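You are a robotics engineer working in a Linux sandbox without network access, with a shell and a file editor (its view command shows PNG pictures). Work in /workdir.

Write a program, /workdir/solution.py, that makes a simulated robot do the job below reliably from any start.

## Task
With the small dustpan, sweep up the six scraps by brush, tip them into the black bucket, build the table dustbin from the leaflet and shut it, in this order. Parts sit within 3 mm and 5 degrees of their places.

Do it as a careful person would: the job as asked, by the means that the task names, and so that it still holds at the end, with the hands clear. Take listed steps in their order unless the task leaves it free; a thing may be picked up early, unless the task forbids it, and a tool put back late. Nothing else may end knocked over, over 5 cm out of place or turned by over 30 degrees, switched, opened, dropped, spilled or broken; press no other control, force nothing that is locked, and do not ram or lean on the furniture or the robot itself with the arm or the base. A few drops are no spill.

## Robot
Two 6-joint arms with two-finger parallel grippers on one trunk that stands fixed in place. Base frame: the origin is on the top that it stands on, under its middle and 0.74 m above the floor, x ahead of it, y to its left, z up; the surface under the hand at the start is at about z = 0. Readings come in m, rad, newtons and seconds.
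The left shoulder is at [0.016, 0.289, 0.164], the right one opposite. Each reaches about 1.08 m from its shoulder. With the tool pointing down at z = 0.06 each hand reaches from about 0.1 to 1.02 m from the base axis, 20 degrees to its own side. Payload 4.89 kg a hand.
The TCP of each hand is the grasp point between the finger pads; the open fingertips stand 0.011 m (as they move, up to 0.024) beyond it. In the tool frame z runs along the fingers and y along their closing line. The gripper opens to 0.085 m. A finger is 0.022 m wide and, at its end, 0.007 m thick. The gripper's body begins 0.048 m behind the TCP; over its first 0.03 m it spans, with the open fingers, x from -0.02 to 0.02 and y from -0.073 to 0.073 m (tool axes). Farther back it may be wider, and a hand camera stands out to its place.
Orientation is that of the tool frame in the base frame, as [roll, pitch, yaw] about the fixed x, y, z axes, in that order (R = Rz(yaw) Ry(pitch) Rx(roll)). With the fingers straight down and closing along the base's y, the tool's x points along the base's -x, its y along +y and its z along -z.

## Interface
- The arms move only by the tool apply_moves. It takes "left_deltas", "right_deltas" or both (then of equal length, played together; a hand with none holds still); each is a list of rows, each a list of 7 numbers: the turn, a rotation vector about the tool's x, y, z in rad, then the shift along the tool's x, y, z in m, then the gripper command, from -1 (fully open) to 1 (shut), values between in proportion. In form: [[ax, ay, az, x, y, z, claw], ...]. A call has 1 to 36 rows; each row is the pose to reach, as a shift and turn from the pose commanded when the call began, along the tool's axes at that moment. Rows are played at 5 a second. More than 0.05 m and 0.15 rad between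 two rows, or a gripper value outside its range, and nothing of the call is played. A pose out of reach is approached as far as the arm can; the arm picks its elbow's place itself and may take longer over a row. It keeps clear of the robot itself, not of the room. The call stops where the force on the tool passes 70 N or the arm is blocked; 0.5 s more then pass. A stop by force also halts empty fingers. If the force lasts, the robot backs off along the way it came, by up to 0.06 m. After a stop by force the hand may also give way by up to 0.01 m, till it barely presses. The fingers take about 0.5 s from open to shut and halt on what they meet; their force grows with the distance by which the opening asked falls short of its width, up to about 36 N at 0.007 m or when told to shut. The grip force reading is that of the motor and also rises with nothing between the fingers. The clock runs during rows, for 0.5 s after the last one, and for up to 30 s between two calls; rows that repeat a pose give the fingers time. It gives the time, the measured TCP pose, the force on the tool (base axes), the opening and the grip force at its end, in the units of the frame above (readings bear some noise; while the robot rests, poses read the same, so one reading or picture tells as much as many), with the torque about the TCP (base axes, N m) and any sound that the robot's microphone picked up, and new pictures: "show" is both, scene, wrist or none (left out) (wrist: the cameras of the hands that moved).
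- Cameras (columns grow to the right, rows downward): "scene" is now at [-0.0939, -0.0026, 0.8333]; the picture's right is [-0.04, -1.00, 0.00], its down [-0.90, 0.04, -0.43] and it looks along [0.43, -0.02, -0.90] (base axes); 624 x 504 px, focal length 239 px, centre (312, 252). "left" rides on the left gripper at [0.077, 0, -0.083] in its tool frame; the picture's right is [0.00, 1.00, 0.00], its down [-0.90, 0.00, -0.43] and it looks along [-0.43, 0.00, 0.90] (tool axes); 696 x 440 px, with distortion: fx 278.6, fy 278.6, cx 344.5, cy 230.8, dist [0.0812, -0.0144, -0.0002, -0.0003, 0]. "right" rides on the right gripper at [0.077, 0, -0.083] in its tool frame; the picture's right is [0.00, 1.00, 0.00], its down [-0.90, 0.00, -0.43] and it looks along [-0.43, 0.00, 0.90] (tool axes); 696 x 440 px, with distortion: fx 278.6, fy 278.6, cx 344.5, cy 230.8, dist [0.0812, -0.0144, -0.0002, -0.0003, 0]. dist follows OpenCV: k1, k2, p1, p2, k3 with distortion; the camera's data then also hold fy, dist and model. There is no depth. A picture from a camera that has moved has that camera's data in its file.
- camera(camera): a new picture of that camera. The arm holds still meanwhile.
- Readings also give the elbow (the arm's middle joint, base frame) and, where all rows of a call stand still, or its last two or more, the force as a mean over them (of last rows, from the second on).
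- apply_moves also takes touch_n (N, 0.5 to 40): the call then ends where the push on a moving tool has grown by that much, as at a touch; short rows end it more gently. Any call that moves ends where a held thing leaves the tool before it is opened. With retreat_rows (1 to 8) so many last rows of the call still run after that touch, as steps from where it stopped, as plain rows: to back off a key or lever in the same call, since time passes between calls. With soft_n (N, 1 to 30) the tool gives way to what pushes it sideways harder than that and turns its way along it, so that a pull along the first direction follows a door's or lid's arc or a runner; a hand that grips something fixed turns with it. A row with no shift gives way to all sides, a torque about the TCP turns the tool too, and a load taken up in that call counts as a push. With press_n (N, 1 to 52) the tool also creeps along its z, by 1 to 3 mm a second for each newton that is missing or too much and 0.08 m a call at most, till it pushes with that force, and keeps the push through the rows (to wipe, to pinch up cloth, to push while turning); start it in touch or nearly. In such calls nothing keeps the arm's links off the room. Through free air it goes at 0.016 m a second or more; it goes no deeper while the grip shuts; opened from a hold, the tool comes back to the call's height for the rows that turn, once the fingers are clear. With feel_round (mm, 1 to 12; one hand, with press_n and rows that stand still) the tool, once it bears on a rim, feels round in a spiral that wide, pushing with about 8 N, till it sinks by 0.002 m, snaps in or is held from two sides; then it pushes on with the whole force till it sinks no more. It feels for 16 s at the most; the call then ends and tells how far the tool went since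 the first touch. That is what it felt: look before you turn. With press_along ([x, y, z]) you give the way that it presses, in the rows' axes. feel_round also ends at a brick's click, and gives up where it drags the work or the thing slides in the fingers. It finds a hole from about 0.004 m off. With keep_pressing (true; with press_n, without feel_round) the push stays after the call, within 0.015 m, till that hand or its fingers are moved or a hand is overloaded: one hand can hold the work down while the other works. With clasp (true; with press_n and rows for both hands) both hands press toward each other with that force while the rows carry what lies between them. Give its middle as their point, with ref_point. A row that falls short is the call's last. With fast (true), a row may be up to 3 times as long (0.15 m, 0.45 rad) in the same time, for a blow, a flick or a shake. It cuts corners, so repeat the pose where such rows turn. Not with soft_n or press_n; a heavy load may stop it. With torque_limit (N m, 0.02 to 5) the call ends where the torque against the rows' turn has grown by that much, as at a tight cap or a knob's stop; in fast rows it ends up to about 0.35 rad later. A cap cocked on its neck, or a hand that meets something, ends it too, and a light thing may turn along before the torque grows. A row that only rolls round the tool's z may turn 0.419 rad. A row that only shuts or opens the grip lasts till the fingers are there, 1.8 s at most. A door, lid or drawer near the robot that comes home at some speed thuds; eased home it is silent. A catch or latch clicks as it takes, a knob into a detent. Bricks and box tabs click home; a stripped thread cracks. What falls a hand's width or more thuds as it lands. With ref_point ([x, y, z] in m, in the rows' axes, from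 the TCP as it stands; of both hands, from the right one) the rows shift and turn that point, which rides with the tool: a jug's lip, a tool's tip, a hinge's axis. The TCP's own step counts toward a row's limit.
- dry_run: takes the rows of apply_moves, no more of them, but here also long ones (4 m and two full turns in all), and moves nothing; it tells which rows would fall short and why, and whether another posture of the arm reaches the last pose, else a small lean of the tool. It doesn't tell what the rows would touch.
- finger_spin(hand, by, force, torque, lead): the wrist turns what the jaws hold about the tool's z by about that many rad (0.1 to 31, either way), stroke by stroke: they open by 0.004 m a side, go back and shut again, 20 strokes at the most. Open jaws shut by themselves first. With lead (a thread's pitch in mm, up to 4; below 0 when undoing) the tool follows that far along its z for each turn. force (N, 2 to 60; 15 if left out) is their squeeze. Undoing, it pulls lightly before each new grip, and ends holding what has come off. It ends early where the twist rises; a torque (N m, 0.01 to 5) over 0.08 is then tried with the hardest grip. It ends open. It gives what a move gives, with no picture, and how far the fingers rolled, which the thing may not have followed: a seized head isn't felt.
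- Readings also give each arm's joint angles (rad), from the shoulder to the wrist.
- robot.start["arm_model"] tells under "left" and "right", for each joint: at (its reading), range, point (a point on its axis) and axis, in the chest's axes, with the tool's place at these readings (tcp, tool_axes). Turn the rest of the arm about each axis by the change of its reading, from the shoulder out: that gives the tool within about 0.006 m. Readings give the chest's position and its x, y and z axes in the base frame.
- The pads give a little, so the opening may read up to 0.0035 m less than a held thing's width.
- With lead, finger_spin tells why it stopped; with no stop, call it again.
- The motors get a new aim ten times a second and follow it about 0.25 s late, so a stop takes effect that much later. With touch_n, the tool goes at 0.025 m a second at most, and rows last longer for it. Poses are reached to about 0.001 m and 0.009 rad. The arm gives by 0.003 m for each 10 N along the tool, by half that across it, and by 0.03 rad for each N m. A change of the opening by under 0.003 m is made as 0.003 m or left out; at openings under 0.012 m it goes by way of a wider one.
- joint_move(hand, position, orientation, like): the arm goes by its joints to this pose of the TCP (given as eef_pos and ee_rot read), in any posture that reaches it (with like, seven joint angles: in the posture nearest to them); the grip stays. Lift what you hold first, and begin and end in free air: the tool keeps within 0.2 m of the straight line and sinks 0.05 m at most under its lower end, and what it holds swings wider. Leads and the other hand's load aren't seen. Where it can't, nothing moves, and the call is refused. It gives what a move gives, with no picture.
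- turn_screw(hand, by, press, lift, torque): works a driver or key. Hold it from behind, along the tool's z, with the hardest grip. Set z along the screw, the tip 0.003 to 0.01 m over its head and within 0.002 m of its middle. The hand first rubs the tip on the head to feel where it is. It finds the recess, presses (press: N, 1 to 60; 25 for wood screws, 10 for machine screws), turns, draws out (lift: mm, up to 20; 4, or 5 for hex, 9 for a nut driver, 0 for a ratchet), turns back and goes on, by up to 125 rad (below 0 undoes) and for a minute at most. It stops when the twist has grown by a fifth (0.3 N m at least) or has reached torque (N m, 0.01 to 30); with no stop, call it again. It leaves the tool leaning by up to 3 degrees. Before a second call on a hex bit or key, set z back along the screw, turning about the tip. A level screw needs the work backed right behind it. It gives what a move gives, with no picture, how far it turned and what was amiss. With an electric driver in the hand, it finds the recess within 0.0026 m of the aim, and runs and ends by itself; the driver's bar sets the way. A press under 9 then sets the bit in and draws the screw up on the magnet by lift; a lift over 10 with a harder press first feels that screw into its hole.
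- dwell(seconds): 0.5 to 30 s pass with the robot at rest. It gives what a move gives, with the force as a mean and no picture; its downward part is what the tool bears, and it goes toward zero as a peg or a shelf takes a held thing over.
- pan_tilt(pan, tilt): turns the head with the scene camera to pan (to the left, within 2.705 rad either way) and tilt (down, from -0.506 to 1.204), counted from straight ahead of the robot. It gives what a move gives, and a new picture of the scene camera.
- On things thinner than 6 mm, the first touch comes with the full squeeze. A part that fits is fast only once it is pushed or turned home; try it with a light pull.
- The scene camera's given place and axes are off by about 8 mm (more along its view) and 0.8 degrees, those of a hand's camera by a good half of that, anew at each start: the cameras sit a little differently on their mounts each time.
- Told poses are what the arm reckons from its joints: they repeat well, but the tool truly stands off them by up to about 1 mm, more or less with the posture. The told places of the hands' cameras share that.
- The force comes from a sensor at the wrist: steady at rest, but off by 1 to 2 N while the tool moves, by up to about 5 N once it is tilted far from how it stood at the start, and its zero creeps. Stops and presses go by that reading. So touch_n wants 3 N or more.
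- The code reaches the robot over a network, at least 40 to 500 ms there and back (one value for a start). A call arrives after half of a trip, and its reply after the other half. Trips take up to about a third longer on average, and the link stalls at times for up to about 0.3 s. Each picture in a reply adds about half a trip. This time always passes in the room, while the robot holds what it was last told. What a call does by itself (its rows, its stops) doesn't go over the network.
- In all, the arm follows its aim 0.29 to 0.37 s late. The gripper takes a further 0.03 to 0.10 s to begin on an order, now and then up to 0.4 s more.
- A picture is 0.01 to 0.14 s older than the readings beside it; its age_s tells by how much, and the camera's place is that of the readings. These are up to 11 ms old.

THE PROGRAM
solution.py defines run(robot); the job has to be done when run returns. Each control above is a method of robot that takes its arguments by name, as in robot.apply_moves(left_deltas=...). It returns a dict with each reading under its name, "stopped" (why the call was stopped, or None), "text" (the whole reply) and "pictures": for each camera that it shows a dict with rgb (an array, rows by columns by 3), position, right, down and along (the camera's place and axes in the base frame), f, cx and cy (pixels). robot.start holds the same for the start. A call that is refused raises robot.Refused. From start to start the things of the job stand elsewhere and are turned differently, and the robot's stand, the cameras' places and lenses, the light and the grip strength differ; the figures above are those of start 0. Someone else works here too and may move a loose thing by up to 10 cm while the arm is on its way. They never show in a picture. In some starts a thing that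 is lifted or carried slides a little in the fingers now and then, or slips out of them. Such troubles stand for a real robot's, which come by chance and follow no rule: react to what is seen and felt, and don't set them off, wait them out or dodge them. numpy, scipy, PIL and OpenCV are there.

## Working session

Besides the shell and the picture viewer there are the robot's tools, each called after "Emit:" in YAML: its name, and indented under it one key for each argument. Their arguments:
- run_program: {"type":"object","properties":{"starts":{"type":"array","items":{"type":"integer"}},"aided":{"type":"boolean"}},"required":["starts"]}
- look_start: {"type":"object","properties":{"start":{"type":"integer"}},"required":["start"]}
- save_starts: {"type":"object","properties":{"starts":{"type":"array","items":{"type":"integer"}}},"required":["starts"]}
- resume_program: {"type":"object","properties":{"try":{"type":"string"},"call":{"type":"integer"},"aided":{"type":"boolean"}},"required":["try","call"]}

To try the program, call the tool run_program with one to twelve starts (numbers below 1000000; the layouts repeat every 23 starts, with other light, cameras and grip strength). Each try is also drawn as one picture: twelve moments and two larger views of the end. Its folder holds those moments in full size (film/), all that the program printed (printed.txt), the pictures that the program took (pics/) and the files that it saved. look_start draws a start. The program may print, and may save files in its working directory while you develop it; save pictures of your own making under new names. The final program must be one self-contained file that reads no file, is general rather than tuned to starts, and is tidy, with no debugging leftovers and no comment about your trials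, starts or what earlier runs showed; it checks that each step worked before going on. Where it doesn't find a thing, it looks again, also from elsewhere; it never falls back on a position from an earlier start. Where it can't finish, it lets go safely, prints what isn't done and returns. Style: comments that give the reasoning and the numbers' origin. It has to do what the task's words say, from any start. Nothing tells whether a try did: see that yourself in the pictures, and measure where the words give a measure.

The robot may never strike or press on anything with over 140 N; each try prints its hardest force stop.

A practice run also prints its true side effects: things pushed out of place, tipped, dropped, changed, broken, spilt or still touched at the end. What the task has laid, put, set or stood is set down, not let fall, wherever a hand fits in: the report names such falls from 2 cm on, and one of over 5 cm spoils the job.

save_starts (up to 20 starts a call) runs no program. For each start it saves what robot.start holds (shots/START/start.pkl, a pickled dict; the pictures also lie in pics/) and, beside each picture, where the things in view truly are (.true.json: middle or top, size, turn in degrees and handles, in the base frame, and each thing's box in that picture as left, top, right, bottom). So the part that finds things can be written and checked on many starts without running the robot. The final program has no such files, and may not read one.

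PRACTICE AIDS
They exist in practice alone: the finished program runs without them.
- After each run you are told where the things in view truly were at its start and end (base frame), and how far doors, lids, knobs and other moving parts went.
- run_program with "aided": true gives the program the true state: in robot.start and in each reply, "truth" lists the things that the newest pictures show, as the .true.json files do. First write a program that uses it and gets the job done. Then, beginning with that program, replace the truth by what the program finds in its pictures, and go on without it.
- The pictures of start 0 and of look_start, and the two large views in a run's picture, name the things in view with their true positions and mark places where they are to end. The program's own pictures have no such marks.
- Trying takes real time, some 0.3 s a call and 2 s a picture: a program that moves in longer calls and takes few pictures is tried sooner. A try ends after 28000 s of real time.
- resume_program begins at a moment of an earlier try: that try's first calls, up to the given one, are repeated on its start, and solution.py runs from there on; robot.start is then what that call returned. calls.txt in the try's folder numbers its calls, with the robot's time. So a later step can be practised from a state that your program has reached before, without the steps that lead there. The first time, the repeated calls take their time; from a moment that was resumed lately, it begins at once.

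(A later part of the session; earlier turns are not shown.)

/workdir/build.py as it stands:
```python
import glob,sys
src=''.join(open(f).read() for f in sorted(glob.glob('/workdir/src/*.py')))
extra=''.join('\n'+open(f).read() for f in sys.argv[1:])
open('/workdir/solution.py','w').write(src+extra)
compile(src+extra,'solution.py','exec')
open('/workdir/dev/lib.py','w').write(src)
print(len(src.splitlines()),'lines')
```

```bash
cd /workdir; sed -n 45,100p dev/fake.py | cut -c1-260; grep -l HIT dev/out/*.txt; cat src/60_mover.py
```

```text
        r=super().stage(thing,tracks,starts,ends,*a)
        if os.environ.get('DBG'): print('  stage',thing.name,thing.middle().round(2),{h:(len(starts[h]),len(ends[h])) for h in HANDS},'->',[(round(float(t.cost),1),t.poses[-1][:2,3].round(2).tolist()) for t in r])
        return r
    def blockers(s,thing,test):
        r=super().blockers(thing,test)
        if os.environ.get('DBG'): print('  blockers',thing.name,[t.name for t in r])
        return r
    def feel(s,hand,goal,*a,**k):
        f=sys._getframe(2)
        if f.f_code.co_name=='put' and np.allclose(goal,f.f_locals['tools'][-2]): super().feel(hand,shift(z=0.004)@goal,*a,**k); return True
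        return super().feel(hand,goal,*a,**k)
    def let_go(s,h,g): s.robot.width[h]=0; super().let_go(h,g)
    def send(s,steps,**o):
        st=super().send(steps,**o); h,P=s.robot.path
        if len(steps)==1 and apart(P[0],P[-1])[0]>0.001:
            Q=lines(P,0.015); ts=[t for t in s.others(s.load[h]) if t.name!='scrap']; f=sys._getframe(1); fs=[]
            while f: fs.append(f.f_code.co_name); f=f.f_back
            if 'run_legs' in fs:
                S=s.slack(h,Q,s.gap(h),ts,0,s.load_points(h),s.balls(OTHER[h])[0])
                if S[:,:-9].min()<-0.006 or S[:,-9:].min()<-0.012: print('  HIT',h,fs[3:7],why(s,h,Q,s.gap(h),ts,0,s.load_points(h),s.balls(OTHER[h])[0])[:150])
        if s.load[h] and s.load[h].name=='brush' and len(s.true):
            B=P@s.hold[h]
            if B[:,2,3].max()<0.008 and apart(B[0],B[-1])[0]>0.02:
                B=lines(B,0.003); sg=np.sign((B[-1,:3,3]-B[0,:3,3])@B[len(B)//2,:3,1]); s.strokes+=1
                rows=np.array([(b[0,3],b[1,3],yaw_of(b)+(sg<0)*math.pi) for b in B])
                s.true=np.c_[brushed(s.true[None,:,:2],rows[None])[0],np.zeros(len(s.true))]
                L=apply(inverse(s.named('pan').pose),s.true); s.true=s.true[~((L[:,1]>0.01)&(np.abs(L[:,0])<0.055))]
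        return st
import os
_steps=lib.steps_of
def steps_of(job):
    S=list(_steps(job).items()); part=os.environ.get('PART','')
    return dict(S[:2] if part=='s' else S[:1]+[('x',lambda:setattr(job,'things',job.others(*job.scraps())))]+S[2:] if part=='b' else S)
lib.steps_of=steps_of
_p=print
lib.print=lambda t:_p(t.split(' Not done')[0])
lib.traced=lambda *a:([],[])
lib.mount_error=lambda v:np.eye(4); lib.Chart=lambda *a,**k:None
lib.fit=lambda t,*a,**k:(1-abs(tilt_of(t.pose))*(t.name=='lid'),100)
if __name__=='__main__':
  for n in map(int,sys.argv[1:]):
    t0=time.time(); r=Robot(n); J=[]; lib.Builder=lambda robot:(J.append(Job(robot,n)),J[0])[1]
    print(f'--- {n}',flush=True)
    try: lib.run(r)
    except Exception: traceback.print_exc(limit=-3,file=sys.stdout)
    j=J[0]; pickle.dump([(t.name,t.pose) for t in j.things],open(f'/workdir/dev/out/e{n}.pkl','wb')); p=j.named('plinth').pose
    print(f'{time.time()-t0:.0f}s calls {r.calls} rows {r.rows} pics {j.pics} strokes {j.strokes} site {p[0,3]:.2f} {p[1,3]:.2f} {yaw_of(p)/DEG:.0f}',*j.picks,flush=True)
dev/out/3.txt
# ---------------------------------------------------------------------------------------
# Finding the way.
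# ---------------------------------------------------------------------------------------

# Room that is kept free. A hand at work moves slowly and has just looked; under way it lags
# and cuts corners. The robot itself refuses to bring a hand within 35 mm of its own links.
WORK, TRANSIT, OWN_ROOM, ARMS_APART = 0.0012, 0.012, 0.038, 0.035
# The arm's balls are rough and need more; least so the last six, which lie on the tool's axis.
ARM_ROOM = np.repeat([0.011, 0.006], [ARM_BALLS.stop - ARM_BALLS.start - 6, 6])
WAITING = {"right": shift(0.42, -0.40, 0.38) @ DOWN, "left": shift(0.45, 0.27, 0.38) @ DOWN}
MARKS = np.array([(0, 0, 0), (0.077, 0, -0.083), (0, 0, -HAND_LENGTH)])      # the TCP, the camera and the wrist


def lean_of(poses):
    """How far a tool leans from straight down."""
    return np.arccos(np.clip(-poses[..., 2, 2], -1, 1))


class Mover(Rig):
    """Moves the arms clear of the things, of the robot and of each other."""

    def __init__(self, robot):
        super().__init__(robot)
        self.things = []
        self.barred = {hand: np.zeros((0, *MARKS.shape)) for hand in HANDS}      # the marks of poses that the robot refused
        self.trail = collections.deque(maxlen=6)      # the last paths, each with the hand that went along it

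    def others(self, *things):
        """All things but these and their riders."""
        group = [member for thing in things if thing for member in thing.group()]
        return [thing for thing in self.things if thing not in group]

    def load_points(self, hand):
        return apply(inverse(self.pose(hand)), self.load[hand].points()) if self.load[hand] else NO_LOAD

    def balls(self, hand, poses=None):
        """The figure of an arm with its present opening and load; by default, as it stands."""
        return figure(hand, self.pose(hand)[None] if poses is None else poses, self.gap(hand), self.load_points(hand))

    def slack(self, hand, poses, gaps, things, spare, load=NO_LOAD, other_arm=None):
        """By how much each tool pose (rows) keeps more than the room due, for each ball of the
        robot and each other limit (columns). The other arm counts by the balls given, or else
        by its fixed column."""
        balls = figure(hand, poses, gaps, load)
        arm, hands, loads = balls[:, ARM_BALLS], balls[:, HAND_BALLS], balls[:, LOAD_BALLS]
        if other_arm is None:
            other_arm = self.balls(OTHER[hand])[0, COLUMN]

        def room(some, within):
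            return np.minimum(distance_to(things, some[..., :3], within), some[..., 2]) - some[..., 3]

        # A small load is not carried over a deep thing, from which it could not be got out again.
        small = len(load) and norm(np.ptp(load, axis=0)) < 0.125
        mouths = [thing.room(loads[..., :3]).min(1) - spare / 2 for thing in things if small and thing.name in ("bucket", "shell")]
        # The balls round the gripper's body and links are rougher than those of the pads, and a load may sag.
        rough = np.minimum(HAND[:, 5] - HAND[:, 5].min(), 0.003)
        return np.column_stack([
            room(arm, 0.095) - ARM_ROOM - spare, room(hands, 0.06) - spare - rough, room(loads, 0.03) - 1.7 * spare,
            0.1 * joints(hand, poses)[1], *mouths,
            ball_gaps(hands, balls[:, LOWER_ARM]) - OWN_ROOM, ball_gaps(hands, balls[:, FOREARM_BALLS]) - 0.015,
            ball_gaps(balls[:, WRIST_BALLS], balls[:, LOWER_ARM]) - 0.02, ball_gaps(loads, balls[:, :WRIST_BALLS.start]) - 0.015,
            ball_gaps(balls[:, ARM_BALLS.start:], MAST) - 0.018, ball_gaps(balls[:, FOREARM_BALLS.stop:LOAD_BALLS.start], TRUNK),
            self.off_barred(hand, poses), ball_gaps(balls[:, ARM_BALLS.start:], other_arm) - ARMS_APART])

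    def off_barred(self, hand, poses):
        return norm(carried(poses, MARKS)[:, None] - self.barred[hand]).max(2).min(1, initial=1.0) - 0.05

    def route(self, hand, start, goal, gap, things, load=NO_LOAD, other_arm=None, low=False):
        """Legs that lead from start to goal, or None. The hand rises no higher than it must, so that
        a thing which slips out does not fall far; to stay low it may also go round what is tall."""
        def check(poses):
            return self.slack(hand, poses, gap, things, TRANSIT, load, other_arm)

        ends = np.stack([start, goal])
        tight = check(ends)
        if self.slack(hand, ends[1:], gap, things, 0, load, other_arm).min() < -0.002:
            return None

        def free(poses):
            # Where an end is in a tight spot, the room is won back as the hand gets away from it.
            away = [0.1 * norm(poses[:, :2, 3] - end[:2, 3]) + 0.01 * norm(rotvec(inverse(end) @ poses)) for end in ends]
            due = np.minimum(np.minimum(tight[0] + away[0][:, None], tight[1] + away[1][:, None]), 0) - 0.0007
            return (check(poses) >= due).all()

        def swung(a, b):
            for winding in (0, 1, -1):
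                poses = swing(hand, a, b, winding)
                if joints(hand, poses)[1].min() > min(joints(hand, ends)[1].min(), 0) - 0.02 and free(poses[::4]) and free(poses):
                    return poses
            return None

        if apart(start, goal)[0] < 0.05 and apart(start, goal)[1] < 0.3 and free(line(start, goal, 0.008)):
            return [line(start, goal)]
        tops = [[start], [goal]]
        for height in np.arange(min(start[2, 3], goal[2, 3]), 0.48, 0.03):
            for top in tops:
                if top[-1][2, 3] < height < top[-1][2, 3] + 0.031 and free(line(top[-1], raised(top[-1], height), 0.01)):
                    top.append(raised(top[-1], height))
            a, b = tops[0][-1], tops[1][-1]
            if height < max(a[2, 3], b[2, 3]) + 1e-6 and (across := swung(a, b)) is not None:
                return [line(start, a), across, line(b, goal)]
            if low and 0.045 < height - ends[:, 2, 3].max() < 0.075 and (legs := self.detour(hand, tops, check, swung, (height - 0.03, height))):
                return legs
        return self.detour(hand, tops, check, swung, (0.2, 0.5))

    def detour(self, hand, tops, check, swung, heights):
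        """Legs by way of a third pose, drawn at random between two heights; tops are the poses above
        the start and the goal that can be reached straight up."""
        start, goal = tops[0][0], tops[1][0]
        vias = np.array([shift(*RANDOM.uniform((0.1, -0.65, heights[0]), (0.65, 0.65, heights[1])) - end[:3, 3]) @ end for end in (start, goal) * 150])
        vias[:, :3, :3] = Rotation.from_rotvec(RANDOM.uniform(-2, 2, (len(vias), 1)) * UP).as_matrix() @ vias[:, :3, :3]
        vias = vias[joints(hand, vias)[1] > 0.1]
        vias = vias[check(vias).min(1) > 0]
        vias = vias[np.argsort(norm(vias[:, :3, 3] - start[:3, 3]) + norm(vias[:, :3, 3] - goal[:3, 3]))]
        # The shortest ways are much alike, so ever fewer are tried as they get longer.
        for via in vias[np.unique((np.linspace(0, 1, 40, endpoint=False) ** 2 * len(vias)).astype(int))] if len(vias) else ():
            a, b = ([pose for pose in top if pose[2, 3] <= via[2, 3] or pose is top[0]][-1] for top in tops)
            if (there := swung(a, via)) is not None and (back := swung(via, b)) is not None:
                return [line(start, a), there, back, line(b, goal)]
        return None

    def parkings(self, hand, busy):
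        """Eight distinct poses, the nearest first, in which this arm is clear of the things and of these balls."""
        here, side = self.pose(hand), MIRROR[hand]
        poses = [raised(here, height) for height in (0.25, 0.35)]
        for bearing, reach, height in itertools.product(np.arange(-140, 70, 20) * DEG, (0.3, 0.42, 0.55), (0.25, 0.38, 0.5)):
            place = (SHOULDER * (1, 1, 0) + (reach * math.cos(bearing), reach * math.sin(bearing), height)) * side
            if self.load[hand]:
                poses += [shift(*place) @ turn(z=yaw) @ shift(*-here[:3, 3]) @ here for yaw in (-1, 0, 1)]
            else:
                poses.append(shift(*place) @ turn(z=bearing * side[1]) @ DOWN)
        poses = np.array(poses)
        poses = poses[joints(hand, poses)[1] > 0]
        poses = poses[self.slack(hand, poses, self.gap(hand), self.others(self.load[hand]), TRANSIT, self.load_points(hand),
                                 self.balls(OTHER[hand])[0]).min(1) > 0]
        gaps = np.array([ball_gaps(balls, busy) for balls in self.balls(hand, poses)[:, ARM_BALLS.start:]])
        # An arm that waits on its own side is least likely to be in the way again.
        cost = 0.5 * norm(poses[:, :3, 3] - here[:3, 3]) + norm(poses[:, :3, 3] - WAITING[hand][:3, 3]) - 3 * np.minimum(gaps, 0.15)
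        found = []
        for i in np.argsort(cost):
            if gaps[i] > ARMS_APART and len(found) < 8 and all(norm(carried(poses[i] - pose[None], MARKS)).max() > 0.09 for pose in found):
                found.append(poses[i])
        return found

    def in_the_way(self, hand, busy):
        return ball_gaps(self.balls(hand)[0, ARM_BALLS.start:], busy) < ARMS_APART

    def my_route(self, hand, goal, other_arm=None):
        load = self.load[hand]
        return self.route(hand, self.pose(hand), goal, self.gap(hand), self.others(load), self.load_points(hand), other_arm, bool(load))

    def run_legs(self, hand, legs, then=()):
        """Runs the legs and returns True, unless the robot would refuse one of their poses or of
        those that come then. Such a pose is barred from later plans."""
        if sum(map(len, [*legs, then])) > 1 and (pose := self.refused(hand, np.array([*np.concatenate(legs), *then]))) is not None:
            self.barred[hand] = np.concatenate([self.barred[hand], carried(pose[None], MARKS)])
            return False
        if sum(map(len, legs)) > 1:
            self.trail.append((hand, np.concatenate([self.pose(hand)[None], *legs])))
        for leg in legs:
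            if max(apart(self.pose(hand), leg[-1])) > 0.002 or len(leg) > 1:
                self.follow(hand, leg, 0.6 if self.load[hand] else 1.0)
        return True

    def make_way(self, hand, busy):
        """Legs that take this arm out of the space of these balls: each way that there is."""
        if not self.in_the_way(hand, busy):
            yield [self.pose(hand)[None]]
        for pose in self.parkings(hand, busy):
            if legs := self.my_route(hand, pose, self.balls(OTHER[hand])[0]):
                yield legs

    def withdraw(self, hand):
        """Takes an arm to its own side. Where the arms hem each other in, they first go back the ways they came."""
        middle = np.array([(x, 0.1 * MIRROR[hand][1], z, 0.2) for x in (0.1, 0.3, 0.5) for z in (0, 0.25, 0.5)], "f4")
        while not (legs := next(self.make_way(hand, middle), [])) and self.trail:
            last, path = self.trail.pop()
            path = np.concatenate([line(self.pose(last), path[-1]), path[::-1]])
            if all(self.slack(last, poses, self.gap(last), self.others(self.load[last]), spare, self.load_points(last),
                              self.balls(OTHER[last])[0]).min() > -0.003 for poses, spare in ((path, 0), (path[-1:], TRANSIT))):
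                self.follow(last, path, 0.6)
        self.run_legs(hand, legs)

    def plan(self, hand, goal, work, later):
        """Legs on which the other arm makes way, and legs for this hand to its goal; or None. Best is if the
        other arm is clear of the shortest route and of this hand's later poses, and not only of the work."""
        other = OTHER[hand]
        if legs := self.my_route(hand, goal):
            for path in [[*legs, later]] * bool(len(later)) + [legs]:
                for aside in self.make_way(other, np.concatenate([work, thinned(self.balls(hand, np.concatenate(path)))])):
                    return aside, legs
            for aside in self.make_way(other, work):
                if legs := self.my_route(hand, goal, self.balls(other, aside[-1][-1:])[0]):
                    return aside, legs
        return None

    def travel(self, hand, goal, then=(), later=(), sight=np.zeros((0, 4), "f4"), other_stays=False):
        """Takes a hand to a pose. The other arm first makes way, also for the poses that this
        hand takes then and for the balls round a line of sight, unless it is to stay."""
        ahead = np.array([goal, *then])
        for attempt in range(4):
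            if self.off_barred(hand, ahead).min() < 0:
                break
            if other_stays:
                plan = [], self.my_route(hand, goal, self.balls(OTHER[hand])[0])
            else:
                work = np.concatenate([thinned(self.balls(hand, ahead)), sight])
                plan = self.plan(hand, goal, work, later)
                if not plan and self.my_route(hand, goal):
                    self.withdraw(hand)
                    plan = self.plan(hand, goal, work, later)
            if not plan or not plan[1]:
                if not self.load[hand] or attempt >= 2:      # detours are drawn at random, and worth more tries with a load
                    break
            elif self.run_legs(OTHER[hand], plan[0]) and self.run_legs(hand, plan[1], then):
                return
        raise NoWay(f"the {hand} hand finds no way to {goal[:3, 3].round(2)}")


def thinned(balls):
    """One list of the balls of several figures, with one ball left of all that nearly coincide."""
    balls = balls[:, ARM_BALLS.start:].reshape(-1, 4)
    balls = balls[np.argsort(-balls[:, 3], kind="stable")]
    return balls[np.unique(np.rint(balls[:, :3] / 0.02), axis=0, return_index=True)[1]] + np.float32((0, 0, 0, 0.008))
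```

```bash
cd /workdir; rm -rf src_062; cp -r src src_062; echo '{"cap":6000}' > dev/cfg.json; python3 build.py dev/x_log.py
```

```text
2897 lines
```

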